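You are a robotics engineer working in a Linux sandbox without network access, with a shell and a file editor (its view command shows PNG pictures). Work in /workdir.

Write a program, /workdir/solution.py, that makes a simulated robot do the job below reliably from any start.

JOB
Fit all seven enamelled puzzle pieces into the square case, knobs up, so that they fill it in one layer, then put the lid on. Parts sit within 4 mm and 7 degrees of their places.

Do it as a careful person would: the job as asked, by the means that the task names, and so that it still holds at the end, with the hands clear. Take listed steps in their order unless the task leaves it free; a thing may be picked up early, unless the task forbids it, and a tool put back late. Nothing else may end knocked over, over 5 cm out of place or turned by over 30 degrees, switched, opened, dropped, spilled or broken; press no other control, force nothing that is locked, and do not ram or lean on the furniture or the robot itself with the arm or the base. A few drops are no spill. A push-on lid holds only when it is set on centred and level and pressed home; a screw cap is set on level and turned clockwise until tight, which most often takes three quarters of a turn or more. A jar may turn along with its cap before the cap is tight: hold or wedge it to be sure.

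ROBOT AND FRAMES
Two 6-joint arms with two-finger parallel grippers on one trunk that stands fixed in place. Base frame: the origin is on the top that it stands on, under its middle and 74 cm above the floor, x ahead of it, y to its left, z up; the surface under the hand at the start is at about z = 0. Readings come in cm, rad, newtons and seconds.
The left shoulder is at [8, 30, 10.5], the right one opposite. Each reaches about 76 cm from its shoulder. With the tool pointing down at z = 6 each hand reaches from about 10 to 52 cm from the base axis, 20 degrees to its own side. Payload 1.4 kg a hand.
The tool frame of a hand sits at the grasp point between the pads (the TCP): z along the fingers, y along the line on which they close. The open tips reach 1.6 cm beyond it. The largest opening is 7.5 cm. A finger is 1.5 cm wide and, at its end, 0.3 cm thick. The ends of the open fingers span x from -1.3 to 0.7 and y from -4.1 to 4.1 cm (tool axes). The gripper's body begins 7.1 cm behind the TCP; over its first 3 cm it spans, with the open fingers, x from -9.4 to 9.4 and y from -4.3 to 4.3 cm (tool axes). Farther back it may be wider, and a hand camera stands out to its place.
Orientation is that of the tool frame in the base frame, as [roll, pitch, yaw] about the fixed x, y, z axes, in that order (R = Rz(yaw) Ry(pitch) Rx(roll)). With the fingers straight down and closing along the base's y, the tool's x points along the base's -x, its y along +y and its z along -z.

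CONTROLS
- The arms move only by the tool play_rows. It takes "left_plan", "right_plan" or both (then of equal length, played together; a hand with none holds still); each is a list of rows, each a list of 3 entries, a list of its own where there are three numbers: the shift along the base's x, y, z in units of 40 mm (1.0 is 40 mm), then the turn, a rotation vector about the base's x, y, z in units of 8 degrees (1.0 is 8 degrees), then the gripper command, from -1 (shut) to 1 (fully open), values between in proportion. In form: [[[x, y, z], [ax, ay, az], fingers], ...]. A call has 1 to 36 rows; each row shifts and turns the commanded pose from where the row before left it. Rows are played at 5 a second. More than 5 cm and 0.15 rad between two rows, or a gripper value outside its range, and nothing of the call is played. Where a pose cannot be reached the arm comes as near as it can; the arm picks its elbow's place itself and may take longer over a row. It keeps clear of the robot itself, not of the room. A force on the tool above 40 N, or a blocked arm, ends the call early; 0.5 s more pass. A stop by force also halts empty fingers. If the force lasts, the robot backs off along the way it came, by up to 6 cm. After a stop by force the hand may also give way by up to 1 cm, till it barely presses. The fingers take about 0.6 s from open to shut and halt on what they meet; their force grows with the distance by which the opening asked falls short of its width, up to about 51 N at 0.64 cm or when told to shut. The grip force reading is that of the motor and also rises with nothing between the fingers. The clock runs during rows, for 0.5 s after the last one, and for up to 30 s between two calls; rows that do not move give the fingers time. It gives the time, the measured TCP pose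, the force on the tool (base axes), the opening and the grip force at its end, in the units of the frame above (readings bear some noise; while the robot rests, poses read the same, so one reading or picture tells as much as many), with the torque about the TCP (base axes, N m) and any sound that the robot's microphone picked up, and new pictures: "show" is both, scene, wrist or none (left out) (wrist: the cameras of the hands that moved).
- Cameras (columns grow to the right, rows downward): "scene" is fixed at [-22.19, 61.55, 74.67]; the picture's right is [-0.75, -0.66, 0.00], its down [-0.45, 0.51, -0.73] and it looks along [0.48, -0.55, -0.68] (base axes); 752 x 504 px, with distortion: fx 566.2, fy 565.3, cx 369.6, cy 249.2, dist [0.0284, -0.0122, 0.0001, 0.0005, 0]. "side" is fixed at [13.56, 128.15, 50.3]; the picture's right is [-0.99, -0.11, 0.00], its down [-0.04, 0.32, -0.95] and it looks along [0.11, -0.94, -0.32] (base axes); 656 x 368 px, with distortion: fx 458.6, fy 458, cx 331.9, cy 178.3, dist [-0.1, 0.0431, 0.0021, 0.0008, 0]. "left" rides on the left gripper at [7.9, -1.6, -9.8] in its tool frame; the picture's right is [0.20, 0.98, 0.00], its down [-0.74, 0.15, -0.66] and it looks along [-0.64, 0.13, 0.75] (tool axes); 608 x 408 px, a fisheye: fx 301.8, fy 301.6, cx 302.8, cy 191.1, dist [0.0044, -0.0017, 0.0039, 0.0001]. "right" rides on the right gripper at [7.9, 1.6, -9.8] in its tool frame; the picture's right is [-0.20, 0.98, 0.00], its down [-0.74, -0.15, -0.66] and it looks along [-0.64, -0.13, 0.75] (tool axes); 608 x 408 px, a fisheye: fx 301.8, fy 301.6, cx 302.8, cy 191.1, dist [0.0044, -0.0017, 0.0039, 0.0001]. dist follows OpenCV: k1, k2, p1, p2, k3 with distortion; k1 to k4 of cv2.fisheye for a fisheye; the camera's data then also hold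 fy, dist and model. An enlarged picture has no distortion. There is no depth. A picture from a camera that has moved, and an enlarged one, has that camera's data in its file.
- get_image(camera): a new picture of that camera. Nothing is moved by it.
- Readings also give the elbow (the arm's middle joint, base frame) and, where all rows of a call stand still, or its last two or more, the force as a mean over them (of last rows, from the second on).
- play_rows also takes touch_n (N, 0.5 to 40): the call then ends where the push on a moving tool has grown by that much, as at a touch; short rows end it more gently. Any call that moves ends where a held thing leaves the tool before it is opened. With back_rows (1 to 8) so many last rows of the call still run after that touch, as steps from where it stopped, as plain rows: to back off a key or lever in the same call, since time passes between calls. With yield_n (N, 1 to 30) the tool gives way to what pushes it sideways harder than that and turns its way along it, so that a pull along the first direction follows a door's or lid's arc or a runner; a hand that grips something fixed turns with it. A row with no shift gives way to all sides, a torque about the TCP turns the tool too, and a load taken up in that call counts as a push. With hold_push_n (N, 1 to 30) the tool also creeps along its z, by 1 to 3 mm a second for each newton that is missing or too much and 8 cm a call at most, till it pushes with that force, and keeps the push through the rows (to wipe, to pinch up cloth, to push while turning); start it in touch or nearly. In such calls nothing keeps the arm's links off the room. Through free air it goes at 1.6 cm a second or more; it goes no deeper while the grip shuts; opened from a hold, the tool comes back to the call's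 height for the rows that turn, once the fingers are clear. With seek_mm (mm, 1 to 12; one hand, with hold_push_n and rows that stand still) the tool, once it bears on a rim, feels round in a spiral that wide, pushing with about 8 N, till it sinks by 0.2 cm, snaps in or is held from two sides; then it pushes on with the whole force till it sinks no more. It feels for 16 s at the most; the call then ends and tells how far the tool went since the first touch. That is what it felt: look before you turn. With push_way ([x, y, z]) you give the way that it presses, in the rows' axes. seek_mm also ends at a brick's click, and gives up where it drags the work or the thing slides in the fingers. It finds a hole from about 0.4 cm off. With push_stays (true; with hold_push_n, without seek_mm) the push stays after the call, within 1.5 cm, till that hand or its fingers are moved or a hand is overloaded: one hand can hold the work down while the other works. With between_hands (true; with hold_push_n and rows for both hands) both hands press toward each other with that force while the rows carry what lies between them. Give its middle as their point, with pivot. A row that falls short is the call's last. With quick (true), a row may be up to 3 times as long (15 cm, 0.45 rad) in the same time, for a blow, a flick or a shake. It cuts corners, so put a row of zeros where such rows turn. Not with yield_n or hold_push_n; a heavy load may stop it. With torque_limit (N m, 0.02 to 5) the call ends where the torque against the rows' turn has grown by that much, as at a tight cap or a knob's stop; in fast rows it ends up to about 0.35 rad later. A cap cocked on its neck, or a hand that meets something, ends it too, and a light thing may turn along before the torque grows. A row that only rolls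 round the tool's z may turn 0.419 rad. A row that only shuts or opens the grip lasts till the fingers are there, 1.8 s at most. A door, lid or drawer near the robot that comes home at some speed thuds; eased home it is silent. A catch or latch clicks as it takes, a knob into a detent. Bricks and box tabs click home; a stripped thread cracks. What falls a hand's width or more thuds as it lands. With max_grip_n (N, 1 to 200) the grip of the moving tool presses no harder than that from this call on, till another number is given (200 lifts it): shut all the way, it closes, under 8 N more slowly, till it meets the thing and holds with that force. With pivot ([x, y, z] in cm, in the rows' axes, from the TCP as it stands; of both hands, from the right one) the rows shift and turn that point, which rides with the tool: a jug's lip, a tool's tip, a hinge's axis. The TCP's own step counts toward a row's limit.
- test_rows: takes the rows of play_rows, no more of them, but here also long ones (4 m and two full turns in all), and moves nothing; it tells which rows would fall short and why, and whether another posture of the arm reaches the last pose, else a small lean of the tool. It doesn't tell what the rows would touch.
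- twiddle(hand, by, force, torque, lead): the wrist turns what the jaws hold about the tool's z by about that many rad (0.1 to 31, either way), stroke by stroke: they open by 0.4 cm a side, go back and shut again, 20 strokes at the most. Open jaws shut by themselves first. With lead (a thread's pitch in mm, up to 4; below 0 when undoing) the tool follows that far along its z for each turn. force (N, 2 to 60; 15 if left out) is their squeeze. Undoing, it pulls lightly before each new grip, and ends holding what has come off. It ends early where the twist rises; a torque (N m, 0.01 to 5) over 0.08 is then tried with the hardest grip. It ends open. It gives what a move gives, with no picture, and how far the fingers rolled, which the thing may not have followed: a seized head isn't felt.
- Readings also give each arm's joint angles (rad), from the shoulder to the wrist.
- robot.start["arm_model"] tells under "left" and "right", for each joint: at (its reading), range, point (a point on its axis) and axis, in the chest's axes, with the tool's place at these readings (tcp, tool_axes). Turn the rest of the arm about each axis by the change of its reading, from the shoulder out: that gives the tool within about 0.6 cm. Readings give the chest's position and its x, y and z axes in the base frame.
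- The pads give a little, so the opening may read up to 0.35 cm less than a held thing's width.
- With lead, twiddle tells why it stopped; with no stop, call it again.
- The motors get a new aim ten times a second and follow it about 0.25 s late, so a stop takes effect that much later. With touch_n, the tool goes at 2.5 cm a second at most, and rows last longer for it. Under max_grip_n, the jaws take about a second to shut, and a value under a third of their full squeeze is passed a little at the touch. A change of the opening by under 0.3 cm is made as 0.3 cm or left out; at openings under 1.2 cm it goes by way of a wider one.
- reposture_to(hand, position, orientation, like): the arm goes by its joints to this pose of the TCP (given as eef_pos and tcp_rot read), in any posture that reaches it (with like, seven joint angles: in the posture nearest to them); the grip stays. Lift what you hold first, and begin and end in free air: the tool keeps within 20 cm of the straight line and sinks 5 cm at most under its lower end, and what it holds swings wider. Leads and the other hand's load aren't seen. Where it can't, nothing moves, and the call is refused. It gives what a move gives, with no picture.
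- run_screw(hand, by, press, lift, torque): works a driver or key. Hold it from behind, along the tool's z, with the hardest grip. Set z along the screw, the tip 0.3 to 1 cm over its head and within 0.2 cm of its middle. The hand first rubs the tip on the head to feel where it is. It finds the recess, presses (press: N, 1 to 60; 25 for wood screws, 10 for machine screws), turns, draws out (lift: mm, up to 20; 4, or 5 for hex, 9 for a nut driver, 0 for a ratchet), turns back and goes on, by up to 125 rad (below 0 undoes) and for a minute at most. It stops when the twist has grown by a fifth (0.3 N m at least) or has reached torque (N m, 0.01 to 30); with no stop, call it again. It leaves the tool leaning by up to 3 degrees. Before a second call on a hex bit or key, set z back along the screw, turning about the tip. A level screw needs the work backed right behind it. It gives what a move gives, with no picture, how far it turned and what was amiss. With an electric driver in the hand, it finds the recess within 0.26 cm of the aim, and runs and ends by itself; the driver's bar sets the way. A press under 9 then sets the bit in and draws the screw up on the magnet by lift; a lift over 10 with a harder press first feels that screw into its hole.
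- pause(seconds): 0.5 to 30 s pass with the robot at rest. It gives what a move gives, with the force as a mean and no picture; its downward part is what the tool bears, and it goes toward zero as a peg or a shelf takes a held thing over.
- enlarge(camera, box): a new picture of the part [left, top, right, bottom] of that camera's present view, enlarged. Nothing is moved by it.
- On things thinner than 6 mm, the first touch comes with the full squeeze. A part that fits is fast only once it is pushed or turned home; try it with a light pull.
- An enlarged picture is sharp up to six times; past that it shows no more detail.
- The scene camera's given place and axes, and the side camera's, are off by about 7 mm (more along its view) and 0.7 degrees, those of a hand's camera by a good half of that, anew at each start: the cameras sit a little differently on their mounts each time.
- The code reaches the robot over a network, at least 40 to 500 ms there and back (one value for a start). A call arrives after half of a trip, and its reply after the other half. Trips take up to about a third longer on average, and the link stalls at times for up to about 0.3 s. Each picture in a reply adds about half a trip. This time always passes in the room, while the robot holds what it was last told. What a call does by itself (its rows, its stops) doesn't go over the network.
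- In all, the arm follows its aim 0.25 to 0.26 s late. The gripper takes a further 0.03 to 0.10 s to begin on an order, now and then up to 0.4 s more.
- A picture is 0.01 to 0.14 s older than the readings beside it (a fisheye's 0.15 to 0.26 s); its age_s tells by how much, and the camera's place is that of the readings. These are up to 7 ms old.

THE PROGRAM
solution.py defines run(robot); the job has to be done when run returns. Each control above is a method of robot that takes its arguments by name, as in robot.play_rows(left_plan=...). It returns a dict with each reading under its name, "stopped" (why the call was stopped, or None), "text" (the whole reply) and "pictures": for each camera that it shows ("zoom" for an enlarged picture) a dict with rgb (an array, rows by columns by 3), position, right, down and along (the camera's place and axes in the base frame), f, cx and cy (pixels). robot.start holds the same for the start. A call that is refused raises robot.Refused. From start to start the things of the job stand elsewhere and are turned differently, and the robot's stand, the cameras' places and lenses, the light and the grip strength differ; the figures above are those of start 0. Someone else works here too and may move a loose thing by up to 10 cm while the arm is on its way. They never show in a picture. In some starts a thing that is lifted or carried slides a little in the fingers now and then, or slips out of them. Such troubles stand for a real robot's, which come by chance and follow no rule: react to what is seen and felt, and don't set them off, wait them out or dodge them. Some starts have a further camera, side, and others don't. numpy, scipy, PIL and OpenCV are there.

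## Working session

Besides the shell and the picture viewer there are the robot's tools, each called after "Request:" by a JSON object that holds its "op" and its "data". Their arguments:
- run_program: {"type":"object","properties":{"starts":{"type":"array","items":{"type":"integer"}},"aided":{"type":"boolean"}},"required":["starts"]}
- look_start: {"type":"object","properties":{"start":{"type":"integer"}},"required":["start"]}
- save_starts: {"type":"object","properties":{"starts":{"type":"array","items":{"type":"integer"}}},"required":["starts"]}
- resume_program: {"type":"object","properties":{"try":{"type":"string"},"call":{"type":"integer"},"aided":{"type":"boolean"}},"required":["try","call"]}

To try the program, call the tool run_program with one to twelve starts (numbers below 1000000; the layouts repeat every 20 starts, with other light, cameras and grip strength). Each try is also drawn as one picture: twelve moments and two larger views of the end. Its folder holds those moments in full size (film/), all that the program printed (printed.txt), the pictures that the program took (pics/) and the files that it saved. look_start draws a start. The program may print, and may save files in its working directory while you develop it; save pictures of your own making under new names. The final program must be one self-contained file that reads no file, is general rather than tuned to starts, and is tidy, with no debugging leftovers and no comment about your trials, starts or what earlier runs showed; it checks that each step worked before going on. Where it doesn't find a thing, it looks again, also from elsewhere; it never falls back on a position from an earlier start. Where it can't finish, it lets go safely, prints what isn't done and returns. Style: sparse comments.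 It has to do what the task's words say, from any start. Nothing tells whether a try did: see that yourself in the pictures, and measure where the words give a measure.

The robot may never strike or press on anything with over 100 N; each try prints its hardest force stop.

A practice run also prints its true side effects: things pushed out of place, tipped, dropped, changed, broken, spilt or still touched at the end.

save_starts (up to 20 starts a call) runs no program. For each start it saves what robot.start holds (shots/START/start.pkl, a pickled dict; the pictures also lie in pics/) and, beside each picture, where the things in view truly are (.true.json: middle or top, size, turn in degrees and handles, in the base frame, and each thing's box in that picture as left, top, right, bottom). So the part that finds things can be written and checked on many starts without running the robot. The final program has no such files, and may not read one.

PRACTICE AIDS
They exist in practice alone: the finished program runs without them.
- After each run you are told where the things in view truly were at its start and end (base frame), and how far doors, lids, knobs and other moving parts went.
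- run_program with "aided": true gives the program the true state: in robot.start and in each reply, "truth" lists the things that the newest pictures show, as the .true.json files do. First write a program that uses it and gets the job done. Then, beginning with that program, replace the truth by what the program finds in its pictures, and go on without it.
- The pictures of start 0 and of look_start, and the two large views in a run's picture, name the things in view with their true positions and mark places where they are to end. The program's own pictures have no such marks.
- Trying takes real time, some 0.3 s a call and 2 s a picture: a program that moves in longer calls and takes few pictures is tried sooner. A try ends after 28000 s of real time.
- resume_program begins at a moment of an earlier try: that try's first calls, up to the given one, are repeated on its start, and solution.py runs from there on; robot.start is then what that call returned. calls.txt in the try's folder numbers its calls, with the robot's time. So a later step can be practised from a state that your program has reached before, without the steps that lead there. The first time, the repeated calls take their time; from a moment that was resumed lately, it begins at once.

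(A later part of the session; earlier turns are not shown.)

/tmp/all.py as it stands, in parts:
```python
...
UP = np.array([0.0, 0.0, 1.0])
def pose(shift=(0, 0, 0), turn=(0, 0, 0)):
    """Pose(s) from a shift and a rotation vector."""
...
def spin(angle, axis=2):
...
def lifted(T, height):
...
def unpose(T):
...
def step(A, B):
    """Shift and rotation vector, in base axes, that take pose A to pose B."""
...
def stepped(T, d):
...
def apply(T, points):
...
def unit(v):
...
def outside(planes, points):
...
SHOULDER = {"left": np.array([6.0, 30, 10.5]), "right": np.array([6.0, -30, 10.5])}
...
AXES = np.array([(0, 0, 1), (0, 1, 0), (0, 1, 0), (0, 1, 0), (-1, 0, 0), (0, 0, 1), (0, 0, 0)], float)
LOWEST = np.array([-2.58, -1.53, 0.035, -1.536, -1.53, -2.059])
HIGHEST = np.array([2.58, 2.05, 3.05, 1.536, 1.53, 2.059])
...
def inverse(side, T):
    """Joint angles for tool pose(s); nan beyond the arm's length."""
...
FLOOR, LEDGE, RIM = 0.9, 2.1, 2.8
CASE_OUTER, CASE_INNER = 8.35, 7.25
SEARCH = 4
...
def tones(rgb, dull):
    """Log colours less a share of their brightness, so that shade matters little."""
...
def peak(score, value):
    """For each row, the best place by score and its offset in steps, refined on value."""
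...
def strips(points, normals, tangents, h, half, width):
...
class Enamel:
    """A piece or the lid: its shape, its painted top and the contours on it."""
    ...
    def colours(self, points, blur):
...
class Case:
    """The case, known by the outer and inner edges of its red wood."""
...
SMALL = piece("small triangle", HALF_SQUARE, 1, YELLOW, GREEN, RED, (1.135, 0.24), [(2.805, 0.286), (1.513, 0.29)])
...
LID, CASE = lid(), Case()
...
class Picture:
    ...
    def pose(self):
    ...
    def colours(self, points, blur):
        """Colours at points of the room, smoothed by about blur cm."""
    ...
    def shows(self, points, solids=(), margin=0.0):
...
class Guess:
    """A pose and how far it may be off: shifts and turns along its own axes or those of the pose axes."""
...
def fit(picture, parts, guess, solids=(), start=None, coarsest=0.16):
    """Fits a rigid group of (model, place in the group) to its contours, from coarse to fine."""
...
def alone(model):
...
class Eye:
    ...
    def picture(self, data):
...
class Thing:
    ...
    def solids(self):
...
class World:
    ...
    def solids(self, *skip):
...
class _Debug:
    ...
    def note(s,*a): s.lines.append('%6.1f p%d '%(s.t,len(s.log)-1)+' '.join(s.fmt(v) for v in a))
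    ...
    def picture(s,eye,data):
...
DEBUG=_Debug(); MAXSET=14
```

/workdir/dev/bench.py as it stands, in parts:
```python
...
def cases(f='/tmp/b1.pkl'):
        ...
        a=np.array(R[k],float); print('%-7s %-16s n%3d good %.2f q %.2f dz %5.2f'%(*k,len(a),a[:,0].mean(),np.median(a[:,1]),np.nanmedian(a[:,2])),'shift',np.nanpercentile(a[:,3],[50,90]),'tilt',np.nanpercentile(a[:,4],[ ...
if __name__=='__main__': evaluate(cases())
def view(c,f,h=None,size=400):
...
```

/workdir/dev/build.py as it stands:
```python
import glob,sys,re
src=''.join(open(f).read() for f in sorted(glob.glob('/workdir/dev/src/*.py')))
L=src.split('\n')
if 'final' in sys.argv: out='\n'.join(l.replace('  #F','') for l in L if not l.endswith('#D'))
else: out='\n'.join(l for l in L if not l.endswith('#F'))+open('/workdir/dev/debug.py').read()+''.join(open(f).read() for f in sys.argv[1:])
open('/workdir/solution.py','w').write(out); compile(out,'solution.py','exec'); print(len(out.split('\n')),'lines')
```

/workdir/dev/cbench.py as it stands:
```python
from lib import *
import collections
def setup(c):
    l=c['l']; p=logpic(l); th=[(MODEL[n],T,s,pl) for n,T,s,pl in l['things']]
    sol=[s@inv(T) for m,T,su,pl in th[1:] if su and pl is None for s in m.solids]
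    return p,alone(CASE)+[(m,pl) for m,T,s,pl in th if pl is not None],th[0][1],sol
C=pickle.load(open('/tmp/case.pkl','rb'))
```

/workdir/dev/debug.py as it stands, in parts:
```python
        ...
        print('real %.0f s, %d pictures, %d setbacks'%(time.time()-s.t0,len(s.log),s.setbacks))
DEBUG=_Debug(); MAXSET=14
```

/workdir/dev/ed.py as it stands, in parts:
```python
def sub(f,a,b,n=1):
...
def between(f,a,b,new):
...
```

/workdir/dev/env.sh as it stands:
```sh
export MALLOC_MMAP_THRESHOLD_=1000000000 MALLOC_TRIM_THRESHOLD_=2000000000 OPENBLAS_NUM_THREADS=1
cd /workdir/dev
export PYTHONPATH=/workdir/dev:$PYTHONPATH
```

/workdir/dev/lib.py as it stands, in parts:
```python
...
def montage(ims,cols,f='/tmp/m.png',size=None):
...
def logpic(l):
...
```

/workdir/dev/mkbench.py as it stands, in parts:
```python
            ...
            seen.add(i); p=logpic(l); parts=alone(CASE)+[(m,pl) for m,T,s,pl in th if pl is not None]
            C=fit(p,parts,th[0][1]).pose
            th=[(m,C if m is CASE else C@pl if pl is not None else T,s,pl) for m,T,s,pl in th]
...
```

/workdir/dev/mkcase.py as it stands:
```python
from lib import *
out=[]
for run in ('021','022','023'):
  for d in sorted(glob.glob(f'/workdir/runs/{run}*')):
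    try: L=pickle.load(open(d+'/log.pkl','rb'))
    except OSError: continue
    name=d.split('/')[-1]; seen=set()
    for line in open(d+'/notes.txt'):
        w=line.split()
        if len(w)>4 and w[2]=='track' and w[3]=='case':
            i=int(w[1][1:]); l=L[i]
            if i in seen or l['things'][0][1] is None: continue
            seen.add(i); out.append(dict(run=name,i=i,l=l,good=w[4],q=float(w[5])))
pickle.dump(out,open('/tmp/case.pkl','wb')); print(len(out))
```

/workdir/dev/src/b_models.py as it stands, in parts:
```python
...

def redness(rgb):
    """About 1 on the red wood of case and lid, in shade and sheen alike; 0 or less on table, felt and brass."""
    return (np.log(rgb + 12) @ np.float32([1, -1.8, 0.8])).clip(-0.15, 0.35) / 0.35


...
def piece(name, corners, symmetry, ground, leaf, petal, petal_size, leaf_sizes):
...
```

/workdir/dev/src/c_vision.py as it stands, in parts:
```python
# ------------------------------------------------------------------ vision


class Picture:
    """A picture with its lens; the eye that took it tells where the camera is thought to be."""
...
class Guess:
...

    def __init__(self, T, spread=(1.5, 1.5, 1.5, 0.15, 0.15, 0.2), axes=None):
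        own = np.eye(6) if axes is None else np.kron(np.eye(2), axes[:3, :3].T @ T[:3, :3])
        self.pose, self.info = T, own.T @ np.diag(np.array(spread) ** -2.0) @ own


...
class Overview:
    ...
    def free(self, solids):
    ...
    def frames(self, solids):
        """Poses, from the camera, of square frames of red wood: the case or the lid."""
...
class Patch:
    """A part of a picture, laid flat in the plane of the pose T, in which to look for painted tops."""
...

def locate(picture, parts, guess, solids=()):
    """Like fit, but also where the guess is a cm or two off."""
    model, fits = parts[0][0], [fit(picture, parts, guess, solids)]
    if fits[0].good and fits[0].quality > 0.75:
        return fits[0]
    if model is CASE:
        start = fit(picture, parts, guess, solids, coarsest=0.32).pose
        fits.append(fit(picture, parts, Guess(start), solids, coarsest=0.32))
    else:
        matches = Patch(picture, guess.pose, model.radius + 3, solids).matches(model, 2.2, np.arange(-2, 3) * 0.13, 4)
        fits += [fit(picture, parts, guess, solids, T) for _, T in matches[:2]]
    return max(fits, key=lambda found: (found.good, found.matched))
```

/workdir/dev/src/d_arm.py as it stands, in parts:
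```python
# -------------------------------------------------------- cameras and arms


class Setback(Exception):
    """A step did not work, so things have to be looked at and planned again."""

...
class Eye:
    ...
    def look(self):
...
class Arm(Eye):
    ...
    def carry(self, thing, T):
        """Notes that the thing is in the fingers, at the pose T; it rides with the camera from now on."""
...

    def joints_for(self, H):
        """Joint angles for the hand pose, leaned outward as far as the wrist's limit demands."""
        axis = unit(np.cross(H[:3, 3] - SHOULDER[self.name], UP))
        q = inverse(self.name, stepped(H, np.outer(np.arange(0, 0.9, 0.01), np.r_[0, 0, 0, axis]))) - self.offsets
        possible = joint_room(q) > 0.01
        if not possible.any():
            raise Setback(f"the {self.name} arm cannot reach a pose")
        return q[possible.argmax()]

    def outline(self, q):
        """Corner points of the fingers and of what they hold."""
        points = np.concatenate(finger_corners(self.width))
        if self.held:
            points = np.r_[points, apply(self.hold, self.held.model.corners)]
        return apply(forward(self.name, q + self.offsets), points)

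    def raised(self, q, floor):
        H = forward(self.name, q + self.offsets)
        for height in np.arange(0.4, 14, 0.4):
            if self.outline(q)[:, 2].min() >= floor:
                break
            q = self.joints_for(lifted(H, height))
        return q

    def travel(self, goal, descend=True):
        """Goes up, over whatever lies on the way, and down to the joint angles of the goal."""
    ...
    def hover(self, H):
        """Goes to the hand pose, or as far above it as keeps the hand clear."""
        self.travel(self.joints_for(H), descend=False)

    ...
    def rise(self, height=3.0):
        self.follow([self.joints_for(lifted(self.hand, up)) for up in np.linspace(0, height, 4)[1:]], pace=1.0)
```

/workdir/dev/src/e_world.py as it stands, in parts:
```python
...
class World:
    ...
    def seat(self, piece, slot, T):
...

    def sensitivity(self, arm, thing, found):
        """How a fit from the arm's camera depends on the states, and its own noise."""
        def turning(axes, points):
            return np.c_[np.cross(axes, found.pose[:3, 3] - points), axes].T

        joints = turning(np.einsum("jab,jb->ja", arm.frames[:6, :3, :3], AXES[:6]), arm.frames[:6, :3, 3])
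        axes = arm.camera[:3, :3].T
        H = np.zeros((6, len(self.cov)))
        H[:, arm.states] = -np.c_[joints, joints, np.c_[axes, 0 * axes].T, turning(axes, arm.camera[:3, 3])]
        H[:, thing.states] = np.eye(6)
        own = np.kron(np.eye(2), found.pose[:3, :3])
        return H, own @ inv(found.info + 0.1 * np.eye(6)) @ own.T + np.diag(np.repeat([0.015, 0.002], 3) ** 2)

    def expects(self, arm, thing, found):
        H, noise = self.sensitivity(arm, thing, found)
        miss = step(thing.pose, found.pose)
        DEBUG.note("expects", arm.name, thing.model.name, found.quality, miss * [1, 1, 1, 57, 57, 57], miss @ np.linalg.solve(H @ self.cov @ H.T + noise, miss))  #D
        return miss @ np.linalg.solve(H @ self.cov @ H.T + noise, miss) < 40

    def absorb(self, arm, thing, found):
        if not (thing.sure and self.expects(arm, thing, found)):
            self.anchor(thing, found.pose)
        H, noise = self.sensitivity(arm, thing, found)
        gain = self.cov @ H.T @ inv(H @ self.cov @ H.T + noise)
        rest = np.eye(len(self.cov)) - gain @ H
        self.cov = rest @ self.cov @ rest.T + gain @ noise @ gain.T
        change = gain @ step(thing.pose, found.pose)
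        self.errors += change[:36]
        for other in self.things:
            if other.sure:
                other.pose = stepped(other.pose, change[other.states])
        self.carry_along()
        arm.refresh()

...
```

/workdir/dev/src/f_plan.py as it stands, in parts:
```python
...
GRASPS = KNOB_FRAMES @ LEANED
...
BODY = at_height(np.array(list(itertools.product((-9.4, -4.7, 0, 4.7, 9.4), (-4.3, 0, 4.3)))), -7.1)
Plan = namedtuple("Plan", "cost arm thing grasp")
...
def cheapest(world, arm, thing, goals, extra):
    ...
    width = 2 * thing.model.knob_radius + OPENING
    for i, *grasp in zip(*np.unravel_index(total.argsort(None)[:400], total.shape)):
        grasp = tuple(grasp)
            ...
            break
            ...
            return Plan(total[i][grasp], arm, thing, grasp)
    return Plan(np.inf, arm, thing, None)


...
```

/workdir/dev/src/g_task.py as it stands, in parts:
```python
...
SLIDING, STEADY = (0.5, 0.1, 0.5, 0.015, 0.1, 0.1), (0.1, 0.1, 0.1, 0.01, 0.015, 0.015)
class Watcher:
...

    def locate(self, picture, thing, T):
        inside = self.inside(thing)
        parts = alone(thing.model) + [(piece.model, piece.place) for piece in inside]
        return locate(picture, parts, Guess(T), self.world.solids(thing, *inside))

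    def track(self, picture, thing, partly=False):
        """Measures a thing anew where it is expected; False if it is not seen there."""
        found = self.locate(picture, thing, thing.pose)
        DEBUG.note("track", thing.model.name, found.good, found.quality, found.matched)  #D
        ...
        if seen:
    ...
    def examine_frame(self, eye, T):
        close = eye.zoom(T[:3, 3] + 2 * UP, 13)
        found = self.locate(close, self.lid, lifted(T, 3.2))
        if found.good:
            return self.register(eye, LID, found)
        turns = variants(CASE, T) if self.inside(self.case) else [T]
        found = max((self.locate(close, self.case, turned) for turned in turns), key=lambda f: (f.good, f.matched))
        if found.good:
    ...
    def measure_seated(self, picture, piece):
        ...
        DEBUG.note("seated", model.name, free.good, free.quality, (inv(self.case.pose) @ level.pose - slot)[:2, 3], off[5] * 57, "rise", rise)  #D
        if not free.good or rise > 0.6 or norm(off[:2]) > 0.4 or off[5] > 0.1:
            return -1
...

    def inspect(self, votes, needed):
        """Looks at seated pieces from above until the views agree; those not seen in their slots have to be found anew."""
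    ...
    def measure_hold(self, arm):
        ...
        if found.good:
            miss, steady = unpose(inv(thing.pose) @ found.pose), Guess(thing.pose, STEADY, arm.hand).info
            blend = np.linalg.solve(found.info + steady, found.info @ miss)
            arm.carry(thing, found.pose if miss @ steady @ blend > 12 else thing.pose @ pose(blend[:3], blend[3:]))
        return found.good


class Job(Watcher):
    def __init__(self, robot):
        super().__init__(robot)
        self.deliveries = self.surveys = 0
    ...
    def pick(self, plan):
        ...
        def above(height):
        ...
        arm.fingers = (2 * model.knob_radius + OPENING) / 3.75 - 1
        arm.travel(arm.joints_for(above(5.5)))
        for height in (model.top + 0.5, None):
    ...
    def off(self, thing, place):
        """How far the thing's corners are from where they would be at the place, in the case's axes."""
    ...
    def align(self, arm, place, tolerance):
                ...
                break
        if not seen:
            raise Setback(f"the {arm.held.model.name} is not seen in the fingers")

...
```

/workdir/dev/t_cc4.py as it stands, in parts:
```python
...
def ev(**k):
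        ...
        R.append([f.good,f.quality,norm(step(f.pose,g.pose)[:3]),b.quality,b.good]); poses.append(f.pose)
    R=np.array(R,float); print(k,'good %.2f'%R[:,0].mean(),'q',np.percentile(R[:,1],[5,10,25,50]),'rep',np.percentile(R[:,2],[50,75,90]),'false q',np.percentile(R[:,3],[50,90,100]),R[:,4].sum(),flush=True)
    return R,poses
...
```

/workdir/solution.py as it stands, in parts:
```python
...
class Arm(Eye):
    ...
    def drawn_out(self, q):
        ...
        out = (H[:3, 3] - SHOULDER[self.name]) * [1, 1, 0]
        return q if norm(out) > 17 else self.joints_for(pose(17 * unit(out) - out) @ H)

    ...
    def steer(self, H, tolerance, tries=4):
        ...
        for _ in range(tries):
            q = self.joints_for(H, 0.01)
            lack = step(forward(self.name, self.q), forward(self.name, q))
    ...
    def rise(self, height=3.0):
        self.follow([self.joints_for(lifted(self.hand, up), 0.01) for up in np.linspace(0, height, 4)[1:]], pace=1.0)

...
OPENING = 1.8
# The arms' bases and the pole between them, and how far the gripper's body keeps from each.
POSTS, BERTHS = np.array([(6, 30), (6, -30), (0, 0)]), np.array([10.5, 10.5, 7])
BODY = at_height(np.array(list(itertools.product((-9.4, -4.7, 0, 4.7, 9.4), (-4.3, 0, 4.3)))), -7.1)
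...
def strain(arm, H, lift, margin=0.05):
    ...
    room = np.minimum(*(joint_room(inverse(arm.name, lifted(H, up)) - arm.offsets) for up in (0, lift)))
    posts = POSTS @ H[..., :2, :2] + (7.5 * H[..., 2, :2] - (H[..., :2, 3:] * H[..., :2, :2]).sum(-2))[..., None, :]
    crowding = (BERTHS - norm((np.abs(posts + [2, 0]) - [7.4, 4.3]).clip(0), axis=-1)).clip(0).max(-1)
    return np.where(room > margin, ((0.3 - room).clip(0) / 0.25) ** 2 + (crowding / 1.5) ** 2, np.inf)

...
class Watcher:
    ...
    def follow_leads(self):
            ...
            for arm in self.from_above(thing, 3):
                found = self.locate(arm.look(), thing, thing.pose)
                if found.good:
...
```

View /tmp/m.png

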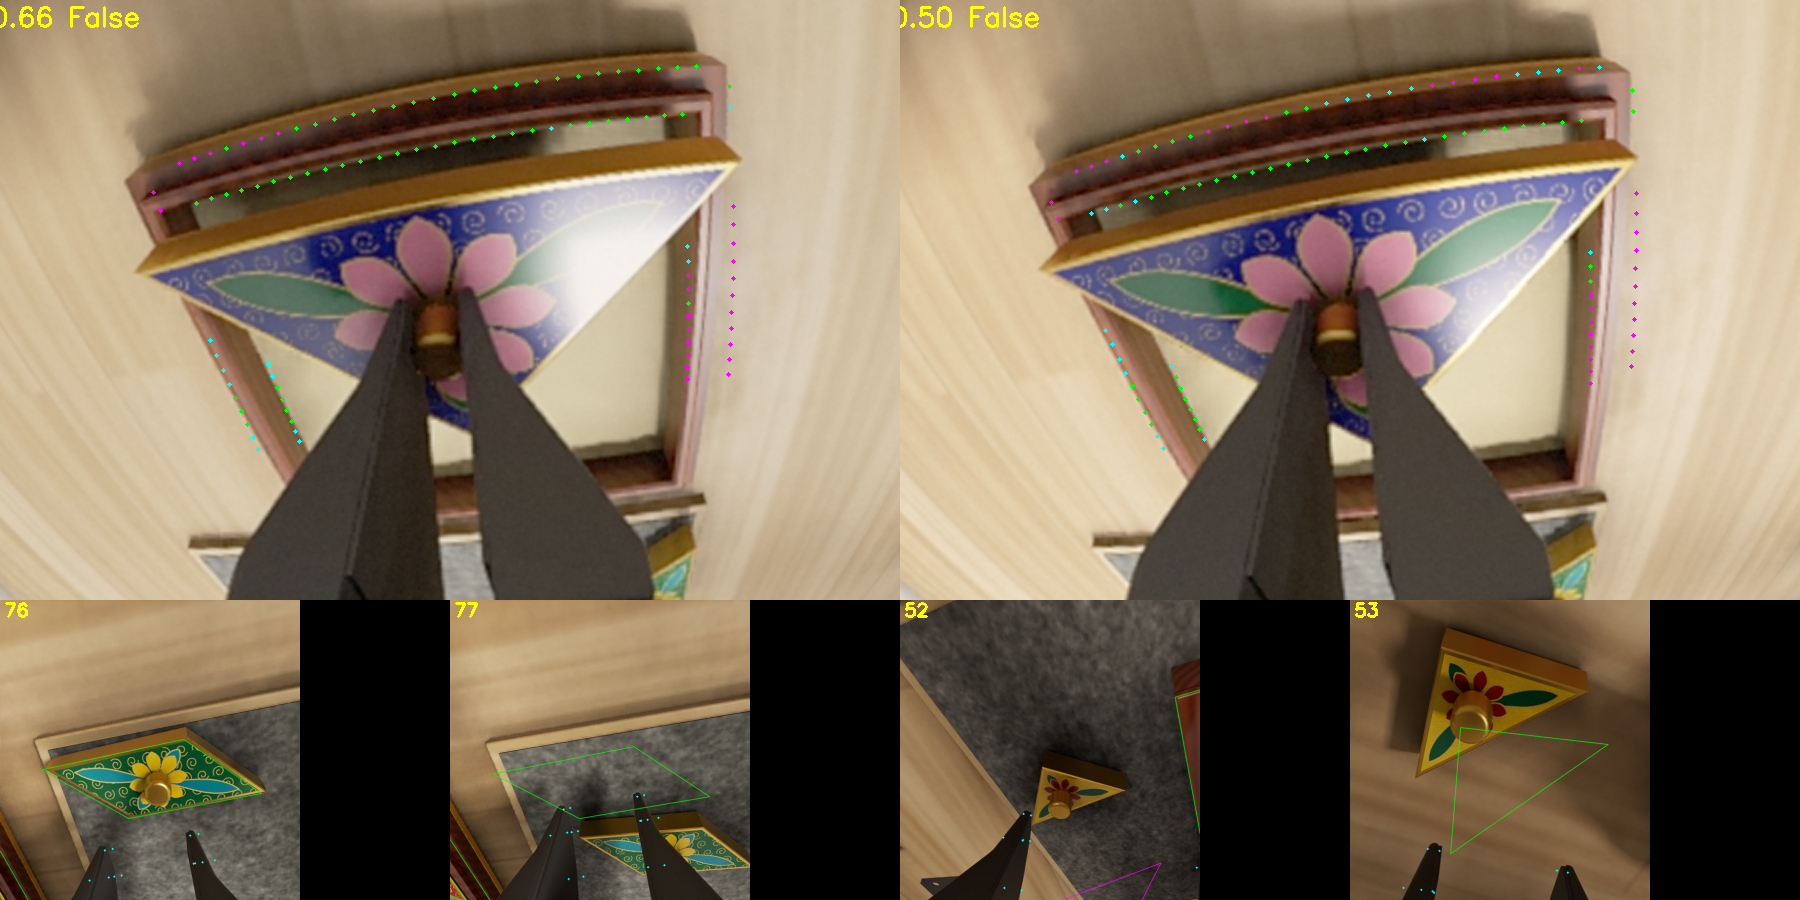

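```bash
. /workdir/dev/env.sh; sed -i "s/('021','022','023')/('022','023','025')/" mkcase.py; python mkcase.py; cat > t_cc5.py <<'E'
from cbench import *
P={}
def red2(rgb,b):
    log=np.log(rgb+P['off']); return (log[...,0]-log[...,1]+b*(log[...,2]-log[...,1]+.33)-.27).clip(-.15,P['hi'])
def contours(self, picture, T, h, solids):
        eye = (inv(T) @ picture.pose)[:3, 3]
        edges = []
        for out, tangent in spin(np.arange(4) * np.pi / 2)[:, :3, :2].swapaxes(1, 2):
            bearing = np.arctan2(self.SECTION[:, 0] - eye @ out, eye[2] - self.SECTION[:, 1])
            for j, sign in ((bearing[:4].argmax(), 1), (4 + bearing[4:].argmin(), -1)):
                r, z = self.SECTION[j]
                points = out * r + z * UP + np.linspace(0.5 - r, r - 0.5, 28)[:, None] * tangent
                at_rim = points + (eye - points) * (RIM - z) / (eye[2] - z)
                clear = (np.abs(at_rim @ tangent) < CASE_INNER - 0.3) | (sign > 0)
                edges.append(np.c_[points, sign * unit(np.cross(tangent, eye - points)), 0 * points + tangent,np.full(28,P['b'][j])][clear])
        points, normals, tangents,b = np.hsplit(np.concatenate(edges), [3,6,9])
        seen = picture.colours(apply(T, strips(points, normals, tangents, h, 3 + SEARCH, 0.15)), 0.7 * h).mean(2)
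        windows = np.lib.stride_tricks.sliding_window_view(seen, 7, axis=1)
        wood, beyond = windows[..., :2].mean(-1), windows[..., 5:].mean(-1)
        drop = red2(wood,b) - red2(beyond,b)
        slope = ((windows[..., 4] - windows[..., 2]) * unit(beyond - wood + 1e-3)).sum(-1)
        if h > 0.1:
            slope = drop = red2(windows[..., 2],b) - red2(windows[..., 4],b)
        gate = np.clip((drop - P['g0']) / (P['g1']-P['g0']), 0, 1)
        best, offset, sharp = peak(gate * slope, slope)
        visible = picture.shows(apply(T, points), solids, 0.1 + 2 * h)
        return points, tangents, normals * offset[:, None] * h, gate[best] * sharp * visible, visible
Case.contours=contours
CC=[]
for c in C:
    p,parts,T,sol=setup(c)
    if len(parts)>=5 and c['good']=='True':
        f=fit(p,parts[1:],Guess(T),sol+[s@inv(T) for s in CASE.solids])
        if f.good and f.matched>250: CC.append((c,f.pose,True))
    elif len(parts)==1 and c['q']>.3: CC.append((c,T,False))
CC=[x for x in CC if x[2]][::3]+[x for x in CC if not x[2]]; print(len(CC),sum(x[2] for x in CC))
def ev(spread=(1.5,1.5,1.5,.15,.15,.2),**k):
    P.update(k); rng=np.random.default_rng(0); R=[]
    for c,T0,ref in CC:
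        p,parts,T,sol=setup(c); sol=sol+[s@inv(T0@pl) for m,pl in parts[1:] for s in m.solids]; parts=parts[:1]
        f=fit(p,parts,Guess(T0,spread),sol); d=unpose(inv(T0)@f.pose)
        a=rng.uniform(0,6.3); b=fit(p,parts,Guess(T0@pose([3.5*np.cos(a),3.5*np.sin(a),0],[0,0,rng.normal()*.1]),spread),sol)
        R.append([ref,f.good,f.quality,norm(d[:2]),abs(d[2]),norm(d[3:5])*57,b.quality])
    R=np.array(R,float); print(k,spread[0])
    for r in (R[R[:,0]>0],R[R[:,0]==0]): print('   good %.2f'%r[:,1].mean(),'q',np.percentile(r[:,2],[2,10,50]),'xy',np.percentile(r[:,3],[50,90]),'z',np.percentile(r[:,4],[50,90]),'tilt',np.percentile(r[:,5],[50,90,100]),'false q',np.percentile(r[:,6],[50,90,100]),flush=True)
ev(off=8,b=[.4]*7,hi=.22,g0=.04,g1=.147)
ev(off=8,b=[.8]*6+[.25],hi=.3,g0=.05,g1=.16)
ev(off=8,b=[.9,.6,.6,.6,.6,.6,.25],hi=.28,g0=.06,g1=.17)
ev((.6,.6,.3,.02,.02,.03),off=8,b=[.8]*6+[.25],hi=.3,g0=.05,g1=.16)
E
time python t_cc5.py
```

```text
459
123 64
{'off': 8, 'b': [0.4, 0.4, 0.4, 0.4, 0.4, 0.4, 0.4], 'hi': 0.22, 'g0': 0.04, 'g1': 0.147} 1.5
   good 0.92 q [0.57 0.75 0.91] xy [0.1  0.23] z [0.06 0.26] tilt [0.53 1.8  4.08] false q [0.19 0.55 0.97]
   good 0.61 q [0.29 0.52 0.68] xy [0.18 0.6 ] z [0.08 0.39] tilt [1.7  4.32 7.96] false q [0.12 0.46 0.57]
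{'off': 8, 'b': [0.8, 0.8, 0.8, 0.8, 0.8, 0.8, 0.25], 'hi': 0.3, 'g0': 0.05, 'g1': 0.16} 1.5
   good 0.91 q [0.57 0.76 0.93] xy [0.11 0.28] z [0.06 0.22] tilt [0.52 1.89 8.04] false q [0.05 0.57 0.97]
   good 0.69 q [0.22 0.51 0.71] xy [0.19 0.7 ] z [0.1  0.37] tilt [1.84 6.1  8.87] false q [0.13 0.45 0.68]
{'off': 8, 'b': [0.9, 0.6, 0.6, 0.6, 0.6, 0.6, 0.25], 'hi': 0.28, 'g0': 0.06, 'g1': 0.17} 1.5
   good 0.94 q [0.57 0.71 0.91] xy [0.11 0.3 ] z [0.06 0.19] tilt [0.53 1.68 3.98] false q [0.07 0.51 0.97]
   good 0.66 q [0.29 0.5  0.72] xy [0.19 0.7 ] z [0.1 0.4] tilt [1.89 6.15 8.74] false q [0.07 0.48 0.6 ]
{'off': 8, 'b': [0.8, 0.8, 0.8, 0.8, 0.8, 0.8, 0.25], 'hi': 0.3, 'g0': 0.05, 'g1': 0.16} 0.6
   good 0.92 q [0.56 0.76 0.93] xy [0.11 0.21] z [0.04 0.14] tilt [0.15 0.71 1.45] false q [0.02 0.31 0.97]
   good 0.66 q [0.19 0.45 0.72] xy [0.17 0.53] z [0.04 0.22] tilt [0.3  0.62 1.4 ] false q [0.02 0.26 0.49]
real	2m0.513s
user	2m0.155s
sys	0m0.416s
```

```bash
. /workdir/dev/env.sh; python mkbench.py /tmp/b2.pkl 025 023_start20 023_start211 023_start212 023_start214 023_start217 2>&1 | tail -1; cat > t_dark.py <<'E'
from bench import *
import lib
P={}
def contours(self, picture, T, h, solids):
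        lines = self.points, self.normals, self.tangents
        own = strips(*lines, h, self.HALF, h)
        mask = (outside(self.footprint, own[:, :, 1]) < h) & (norm(own[:, :, 1], axis=-1) > self.knob_radius)
        def varying(profiles):
            m = mask[:, None, None]
            return (profiles - (profiles * m).sum(-1, keepdims=True) / m.sum(-1, keepdims=True)) * m
        painted=self.colours(own, 0.9 * h).mean(2)
        expected = varying(tones(painted, self.dull).swapaxes(1, 2)[:, None])
        seen = picture.colours(apply(T, strips(*lines, h, self.HALF + SEARCH, h)), 0.9 * h).mean(2)
        gain=(P['k']*painted.mean((1,2),keepdims=True)/(seen[:,SEARCH:-SEARCH].mean((1,2),keepdims=True)+1)).clip(1,P['max'])
        windows = varying(np.lib.stride_tricks.sliding_window_view(tones(seen*gain, self.dull), 2 * self.HALF + 1, axis=1))
        match = (windows * expected).sum((2, 3)) / (norm(windows, axis=(2, 3)) + 0.04) / (norm(expected, axis=(2, 3)) + 0.01)
        best, offset, sharp = peak(match, match)
        visible = picture.shows(apply(T, self.points), solids + [self.solids[1] @ inv(T)], 0.03 + h)
        weight = np.clip((match[best] - 0.55) / 0.3, 0, 1) * sharp * visible
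        glare = (seen[:, self.HALF + SEARCH - 1:][:, :3].min((1, 2)) > 200) & (weight < 0.3)
        dark = (seen[:, self.HALF + SEARCH - 2:][:, :5].max((1, 2)) < P['dark']) & (weight < 0.3)
        return self.points, self.tangents, self.normals * offset[:, None] * h, weight, visible & self.telling & ~glare & ~dark
Enamel.contours=contours
C=[c for c in cases('/tmp/b2.pkl') if c['m'] in (SMALL,) and (c['kind']!='seated' or logpic(c['l']).shows(apply(c['T'],c['m'].points[c['m'].telling]),c['solids']).mean()>.6)]; print(len(C))
def ev(**k):
    P.update(k); R=collections.defaultdict(list); rng=np.random.default_rng(0)
    for c in C:
        p=logpic(c['l']); f=fit(p,alone(c['m']),Guess(c['T'],(.5,.5,.5,.1,.1,.1)),c['solids']); a=rng.uniform(0,6.3)
        b=fit(p,alone(c['m']),Guess(c['T']@pose([2.5*np.cos(a),2.5*np.sin(a),0],[0,0,1]),(.5,.5,.5,.1,.1,.1)),c['solids'])
        R[c['kind']].append([f.good,f.quality,b.quality])
    print(k)
    for kind,r in R.items(): r=np.array(r,float); print('   ',kind,len(r),'good %.2f'%r[:,0].mean(),np.percentile(r[:,1],[2,10,25,50]),'false',np.percentile(r[:,2],[50,90,100]),flush=True)
if __name__=='__main__':
  ev(k=1,max=1,dark=0); ev(k=1,max=4,dark=0); ev(k=1,max=10,dark=0); ev(k=1,max=4,dark=40)
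E
time python t_dark.py
```

```text
AttributeError: 'numpy.ndarray' object has no attribute 'pose'Traceback (most recent call last):
  File "/workdir/dev/t_dark.py", line 24, in <module>
    C=[c for c in cases('/tmp/b2.pkl') if c['m'] in (SMALL,) and (c['kind']!='seated' or logpic(c['l']).shows(apply(c['T'],c['m'].points[c['m'].telling]),c['solids']).mean()>.6)]; print(len(C))
                  ~~~~~^^^^^^^^^^^^^^^
  File "/workdir/dev/bench.py", line 4, in cases
    for c in pickle.load(open(f,'rb')):
                         ~~~~^^^^^^^^
FileNotFoundError: [Errno 2] No such file or directory: '/tmp/b2.pkl'

real	0m1.810s
user	0m1.416s
sys	0m0.427s
```

```bash
. /workdir/dev/env.sh; sed -i "s/C=fit(p,parts,th\[0\]\[1\]).pose/C=fit(p,parts,Guess(th[0][1])).pose/" mkbench.py; python mkbench.py /tmp/b2.pkl 025 023_start204 023_start211 023_start212 023_start214 023_start217 2>&1 | tail -1; time python t_dark.py
```

```text
Counter({('seated', 'large triangle'): 348, ('seated', 'medium triangle'): 153, ('seated', 'small triangle'): 145, ('seated', 'slanted piece'): 126, ('hold', 'small triangle'): 78, ('seated', 'square'): 74, ('hold', 'large triangle'): 73, ('hold', 'lid'): 60, ('loose', 'large triangle'): 59, ('loose', 'small triangle'): 50, ('hold', 'medium triangle'): 33, ('hold', 'square'): 33, ('hold', 'slanted piece'): 32, ('loose', 'medium triangle'): 28, ('loose', 'square'): 28, ('loose', 'slanted piece'): 22, ('loose', 'lid'): 6})
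262
{'k': 1, 'max': 1, 'dark': 0}
    loose 50 good 0.92 [0.11 0.78 0.89 0.92] false [0.07 0.11 0.14]
    hold 78 good 0.85 [0.39 0.41 0.71 0.85] false [0.09 0.17 0.27]
    seated 134 good 0.93 [0.36 0.54 0.67 0.78] false [0.1  0.24 0.37]
{'k': 1, 'max': 4, 'dark': 0}
    loose 50 good 0.92 [0.02 0.79 0.88 0.91] false [0.08 0.11 0.16]
    hold 78 good 0.85 [0.44 0.46 0.73 0.86] false [0.09 0.19 0.28]
    seated 134 good 0.91 [0.36 0.53 0.63 0.75] false [0.1  0.22 0.38]
{'k': 1, 'max': 10, 'dark': 0}
    loose 50 good 0.92 [0.02 0.79 0.88 0.91] false [0.08 0.11 0.16]
    hold 78 good 0.85 [0.45 0.46 0.73 0.86] false [0.1  0.19 0.28]
    seated 134 good 0.91 [0.36 0.53 0.63 0.75] false [0.1  0.22 0.38]
{'k': 1, 'max': 4, 'dark': 40}
    loose 50 good 0.92 [0.02 0.8  0.89 0.92] false [0.08 0.11 0.18]
    hold 78 good 1.00 [0.57 0.6  0.73 0.86] false [0.1  0.22 0.35]
    seated 134 good 0.91 [0.36 0.53 0.63 0.75] false [0.1  0.22 0.41]
real	2m26.029s
user	2m25.535s
sys	0m0.492s
```

```bash
. /workdir/dev/env.sh; cat > /tmp/p.py <<'E'
from t_dark import *
P.update(k=1,max=1,dark=48); ims=[]; Q=collections.defaultdict(list)
for c in C:
    p=logpic(c['l']); f=fit(p,alone(c['m']),Guess(c['T'],(.5,.5,.5,.1,.1,.1)),c['solids']); Q[c['kind']].append(f.quality)
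    if not f.good: ims.append(view(c,f))
print({k:np.percentile(v,[2,10,50]) for k,v in Q.items()},len(ims)); montage(ims[:15],5,size=(320,320))
E
python /tmp/p.py
```

```text
262
{'loose': array([0.11, 0.8 , 0.92]), 'hold': array([0.52, 0.55, 0.85]), 'seated': array([0.36, 0.54, 0.79])} 14
```

View /tmp/m.png

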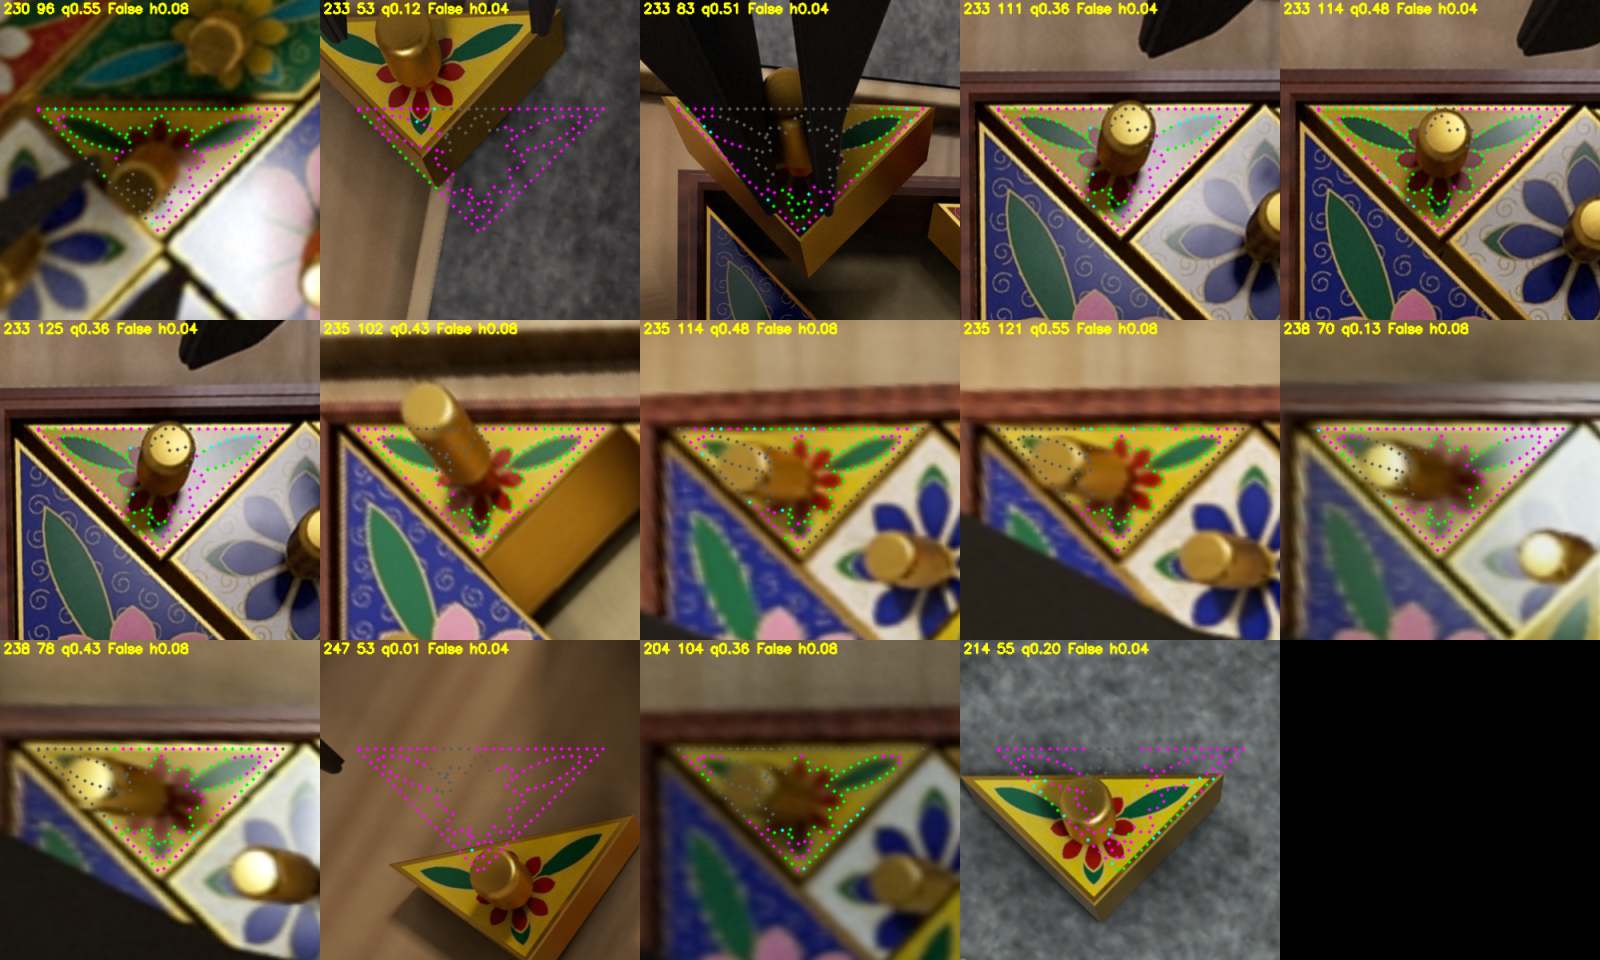

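```bash
. /workdir/dev/env.sh; cat > /tmp/e.py <<'E'
from ed import *
between('b_models.py','        glare = (seen','\n\ndef redness','''        middle = seen[:, self.HALF + SEARCH - 1:][:, :3]
        blind = ((middle.min((1, 2)) > 200) | (middle.max((1, 2)) < 45)) & (weight < 0.3)
        return self.points, self.tangents, self.normals * offset[:, None] * h, weight, visible & self.telling & ~blind
''')
# fits
between('c_vision.py','def locate(',None,'''def locate(picture, parts, guess, solids=()):
    """Like fit, but also where the guess is a cm or two off."""
    model, first, rough = parts[0][0], fit(picture, parts, guess, solids), Guess(guess.pose)
    if first.good and first.quality > 0.75:
        return first
    if model is CASE:
        start = fit(picture, parts, rough, solids, coarsest=0.32).pose
        fits = [fit(picture, parts, Guess(start), solids, coarsest=0.32)]
    else:
        matches = Patch(picture, guess.pose, model.radius + 3, solids).matches(model, 2.2, np.arange(-2, 3) * 0.13, 4)
        fits = [fit(picture, parts, rough, solids, T) for _, T in matches[:2]]
    return max([first] + fits, key=lambda found: found.good * found.matched * (1.2 if found is first else 1))

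''')
between('e_world.py','    def sensitivity(','    def absorb(','''    def sensitivity(self, arm, thing, T):
        """How a sighting of the thing at the pose T by the arm's camera depends on the states."""
        def turning(axes, points):
            return np.c_[np.cross(axes, T[:3, 3] - points), axes].T

        joints = turning(np.einsum("jab,jb->ja", arm.frames[:6, :3, :3], AXES[:6]), arm.frames[:6, :3, 3])
        axes = arm.camera[:3, :3].T
        H = np.zeros((6, len(self.cov)))
        H[:, arm.states] = -np.c_[joints, joints, np.c_[axes, 0 * axes].T, turning(axes, arm.camera[:3, 3])]
        H[:, thing.states] = np.eye(6)
        return H

    def noise(self, arm, found):
        own = np.kron(np.eye(2), found.pose[:3, :3])
        floor = np.repeat([0.01, 0.001], 3) * max(norm(step(arm.camera, found.pose)[:3]) - 17, 1.8)
        return own @ inv(found.info + 0.1 * np.eye(6)) @ own.T + np.diag(floor ** 2)

    def guess(self, arm, thing):
        """Where the arm's camera should see the thing, with a generous margin."""
        H = self.sensitivity(arm, thing, thing.pose)
        spread = 2 * np.sqrt(np.diag(H @ self.cov @ H.T)) + np.repeat([0.2, 0.01], 3)
        return Guess(thing.pose, np.minimum(spread, ROUGH), np.eye(4))

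    def expects(self, arm, thing, found):
        H, miss = self.sensitivity(arm, thing, found.pose), step(thing.pose, found.pose)
        DEBUG.note("expects", arm.name, thing.model.name, found.quality, miss * [1, 1, 1, 57, 57, 57], miss @ np.linalg.solve(H @ self.cov @ H.T + self.noise(arm, found), miss))  #D
        return miss @ np.linalg.solve(H @ self.cov @ H.T + self.noise(arm, found), miss) < 25

''')
sub('e_world.py','H, noise = self.sensitivity(arm, thing, found)\n','H, noise = self.sensitivity(arm, thing, found.pose), self.noise(arm, found)\n')
sub('c_vision.py','spread=(1.5, 1.5, 1.5, 0.15, 0.15, 0.2)','spread=ROUGH')
sub('c_vision.py','# ------------------------------------------------------------------ vision\n','# ------------------------------------------------------------------ vision\n\nROUGH = (1.5, 1.5, 1.5, 0.15, 0.15, 0.2)\n')
sub('g_task.py','def locate(self, picture, thing, T):','def locate(self, picture, thing, guess):')
sub('g_task.py','return locate(picture, parts, Guess(T),','return locate(picture, parts, guess,')
sub('g_task.py','found = self.locate(picture, thing, thing.pose)','found = self.locate(picture, thing, self.world.guess(picture.eye, thing))')
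sub('g_task.py','self.lid, lifted(T, 3.2))','self.lid, Guess(lifted(T, 3.2)))')
sub('g_task.py','self.case, turned)','self.case, Guess(turned))')
sub('g_task.py','self.locate(arm.look(), thing, thing.pose)','self.locate(arm.look(), thing, Guess(thing.pose))')
between('g_task.py','        if not free.good or rise','    def inspect(','''        if free.quality < 0.3 or rise > 0.6 or norm(off[:2]) > 0.4 or off[5] > 0.1:
            return -1
        if free.good:
            self.world.seat(piece, piece.slot, level.pose)
        return int(free.good)

''')
between('g_task.py','        if found.good:\n            miss, steady','\n\nclass Job','''        miss, steady = unpose(inv(thing.pose) @ found.pose), Guess(thing.pose, STEADY, arm.hand).info
        blend = np.linalg.solve(found.info + steady, found.info @ miss)
        slid = miss @ steady @ blend > 12
        if found.good:
            arm.carry(thing, found.pose if slid else thing.pose @ pose(blend[:3], blend[3:]))
        return found.good or found.quality > 0.35 and not slid
''')
sub('g_task.py','''        if not seen:
            raise Setback(f"the {arm.held.model.name} is not seen in the fingers")''','''        if not seen or off > 3 * tolerance:
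            raise Setback(f"the {arm.held.model.name} is not seen hanging over its place")''')
# clearance
sub('f_plan.py','''# The arms' bases and the pole between them, and how far the gripper's body keeps from each.
POSTS, BERTHS = np.array([(6, 30), (6, -30), (0, 0)]), np.array([10.5, 10.5, 7])''','''# The arms' bases and the pole between them, and how far the gripper's body and camera keep from each.
POSTS, BERTHS = np.array([(6, 30), (6, -30), (0, 0)]), np.array([10.3, 10.3, 7.5])''')
between('f_plan.py','    posts = POSTS @','    return np.where(room','''    body = apply(H, np.r_[BODY[[0, 2, 3, 5, 6, 8]], [(7.9, 0, -9.8)]])[..., None, :2]
    crowding = (BERTHS - norm(body - POSTS, axis=-1)).clip(0).max((-1, -2))
''')
between('f_plan.py','    for i, *grasp in zip(','    return Plan(np.inf','''    for grasp in zip(*np.unravel_index(total.min(0).argsort(None), total.shape[1:])):
        i = total[(..., *grasp)].argmin()
        if np.isinf(total[i][grasp]):
            break
        if clear(picks[grasp], width, solids) and clear(goals[i] @ GRASPS[grasp[1]], width - 0.6, fixed):
            return Plan(total[i][grasp], arm, thing, grasp)
''')
between('d_arm.py','    def joints_for(','    def outline(','''    def joints_for(self, H, margin=0.01):
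        """Joint angles that come nearest to the hand pose, leaned outward as far as the wrist's limit demands."""
        axis = unit(np.cross(H[:3, 3] - SHOULDER[self.name], UP))
        q = inverse(self.name, stepped(H, np.outer(np.arange(0, 0.9, 0.01), np.r_[0, 0, 0, axis]))) - self.offsets
        possible = q[:, 3] < HIGHEST[3] - margin
        if not possible.any():
            raise Setback(f"the {self.name} arm cannot reach a pose")
        return q[possible.argmax()].clip(LOWEST + margin, HIGHEST - margin)

''')
sub('d_arm.py','self.joints_for(H, 0.01)','self.joints_for(H)')
sub('d_arm.py','self.joints_for(lifted(self.hand, up), 0.01)','self.joints_for(lifted(self.hand, up))')
sub('d_arm.py','q = self.joints_for(lifted(H, height))','q = self.joints_for(lifted(H, height), SLACK)')
sub('d_arm.py','self.joints_for(pose(17 * unit(out) - out) @ H)','self.joints_for(pose(17 * unit(out) - out) @ H, SLACK)')
sub('d_arm.py','self.travel(self.joints_for(H), descend=False)','self.travel(self.joints_for(H, SLACK), descend=False)')
sub('d_arm.py','# -------------------------------------------------------- cameras and arms\n','# -------------------------------------------------------- cameras and arms\n\n# How far the joints keep from their limits on long moves.\nSLACK = 0.1\n')
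sub('g_task.py','arm.travel(arm.joints_for(above(5.5)))','arm.travel(arm.joints_for(above(5.5), SLACK))')
E
python /tmp/e.py; sed -n '/def raised/,/def steer/p' src/d_arm.py; python t_plan2.py | cut -c1-110 | sed -n '3p;8,12p;16p'
```

```text
    def raised(self, q, floor):
        H = forward(self.name, q + self.offsets)
        for height in np.arange(0.4, 14, 0.4):
            if self.outline(q)[:, 2].min() >= floor:
                break
            q = self.joints_for(lifted(H, height), SLACK)
        return q

    def drawn_out(self, q):
        """The same hand pose, but far enough from the arm's base for the wrist to turn."""
        H = forward(self.name, q + self.offsets)
        out = (H[:3, 3] - SHOULDER[self.name]) * [1, 1, 0]
        return q if norm(out) > 17 else self.joints_for(pose(17 * unit(out) - out) @ H, SLACK)

    def travel(self, goal, descend=True):
        """Goes up, over whatever lies on the way, and down to the joint angles of the goal."""
        def way(start, end):
            between = np.linspace(self.drawn_out(start), self.drawn_out(end), int(np.abs(end - start).max() / 0.15) + 2)
            return [start, *between, end]

        floor = self.world.height_under([self.outline(q) for q in way(self.q, goal)], self.held) + 1.1
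        self.follow([self.raised(q, floor) for q in way(self.raised(self.q, floor), self.raised(goal, floor))] + [goal] * descend)

    def hover(self, H):
        """Goes to the hand pose, or as far above it as keeps the hand clear."""
        self.travel(self.joints_for(H, SLACK), descend=False)

    def steer(self, H, tolerance, tries=4):
2 l0.3/-14 l0.2/14 l0.1/-14 r0.0/-7 r0.0/0 l0.0/7 r0.1/7 r0.0/0 [] 0.5s
7 l0.0/0 l0.0/-7 l0.0/0 l0.7/21 l0.1/-14 l0.1/7 l0.0/-7 l0.5/14 [] 0.6s
8 l0.0/-7 l0.0/-7 l0.0/0 l0.0/0 l0.2/0 l1.1/14 l0.1/-14 r2.3/7 [] 1.3s
9 l0.0/0 l0.0/0 l0.0/0 l0.0/0 l0.0/0 l0.0/0 l0.3/0 l0.8/21 [] 0.7s
10 l0.0/-7 l0.5/14 l0.0/7 l0.0/0 r0.1/-7 l0.1/-14 r0.1/-7 r0.1/7 [] 0.6s
11 r0.1/-14 r0.9/14 r1.7/14 r0.0/0 r0.0/-7 l2.5/14 r0.0/0 r0.0/-7 [] 1.1s
15 r0.9/21 r1.8/21 r0.0/-7 r0.0/0 r0.0/0 l0.8/21 r0.0/0 r0.6/14 [] 0.5s
```

```bash
. /workdir/dev/env.sh; sed -i 's/MAXSET=14/MAXSET=30/' debug.py; python build.py
```

```text
1579 lines
```

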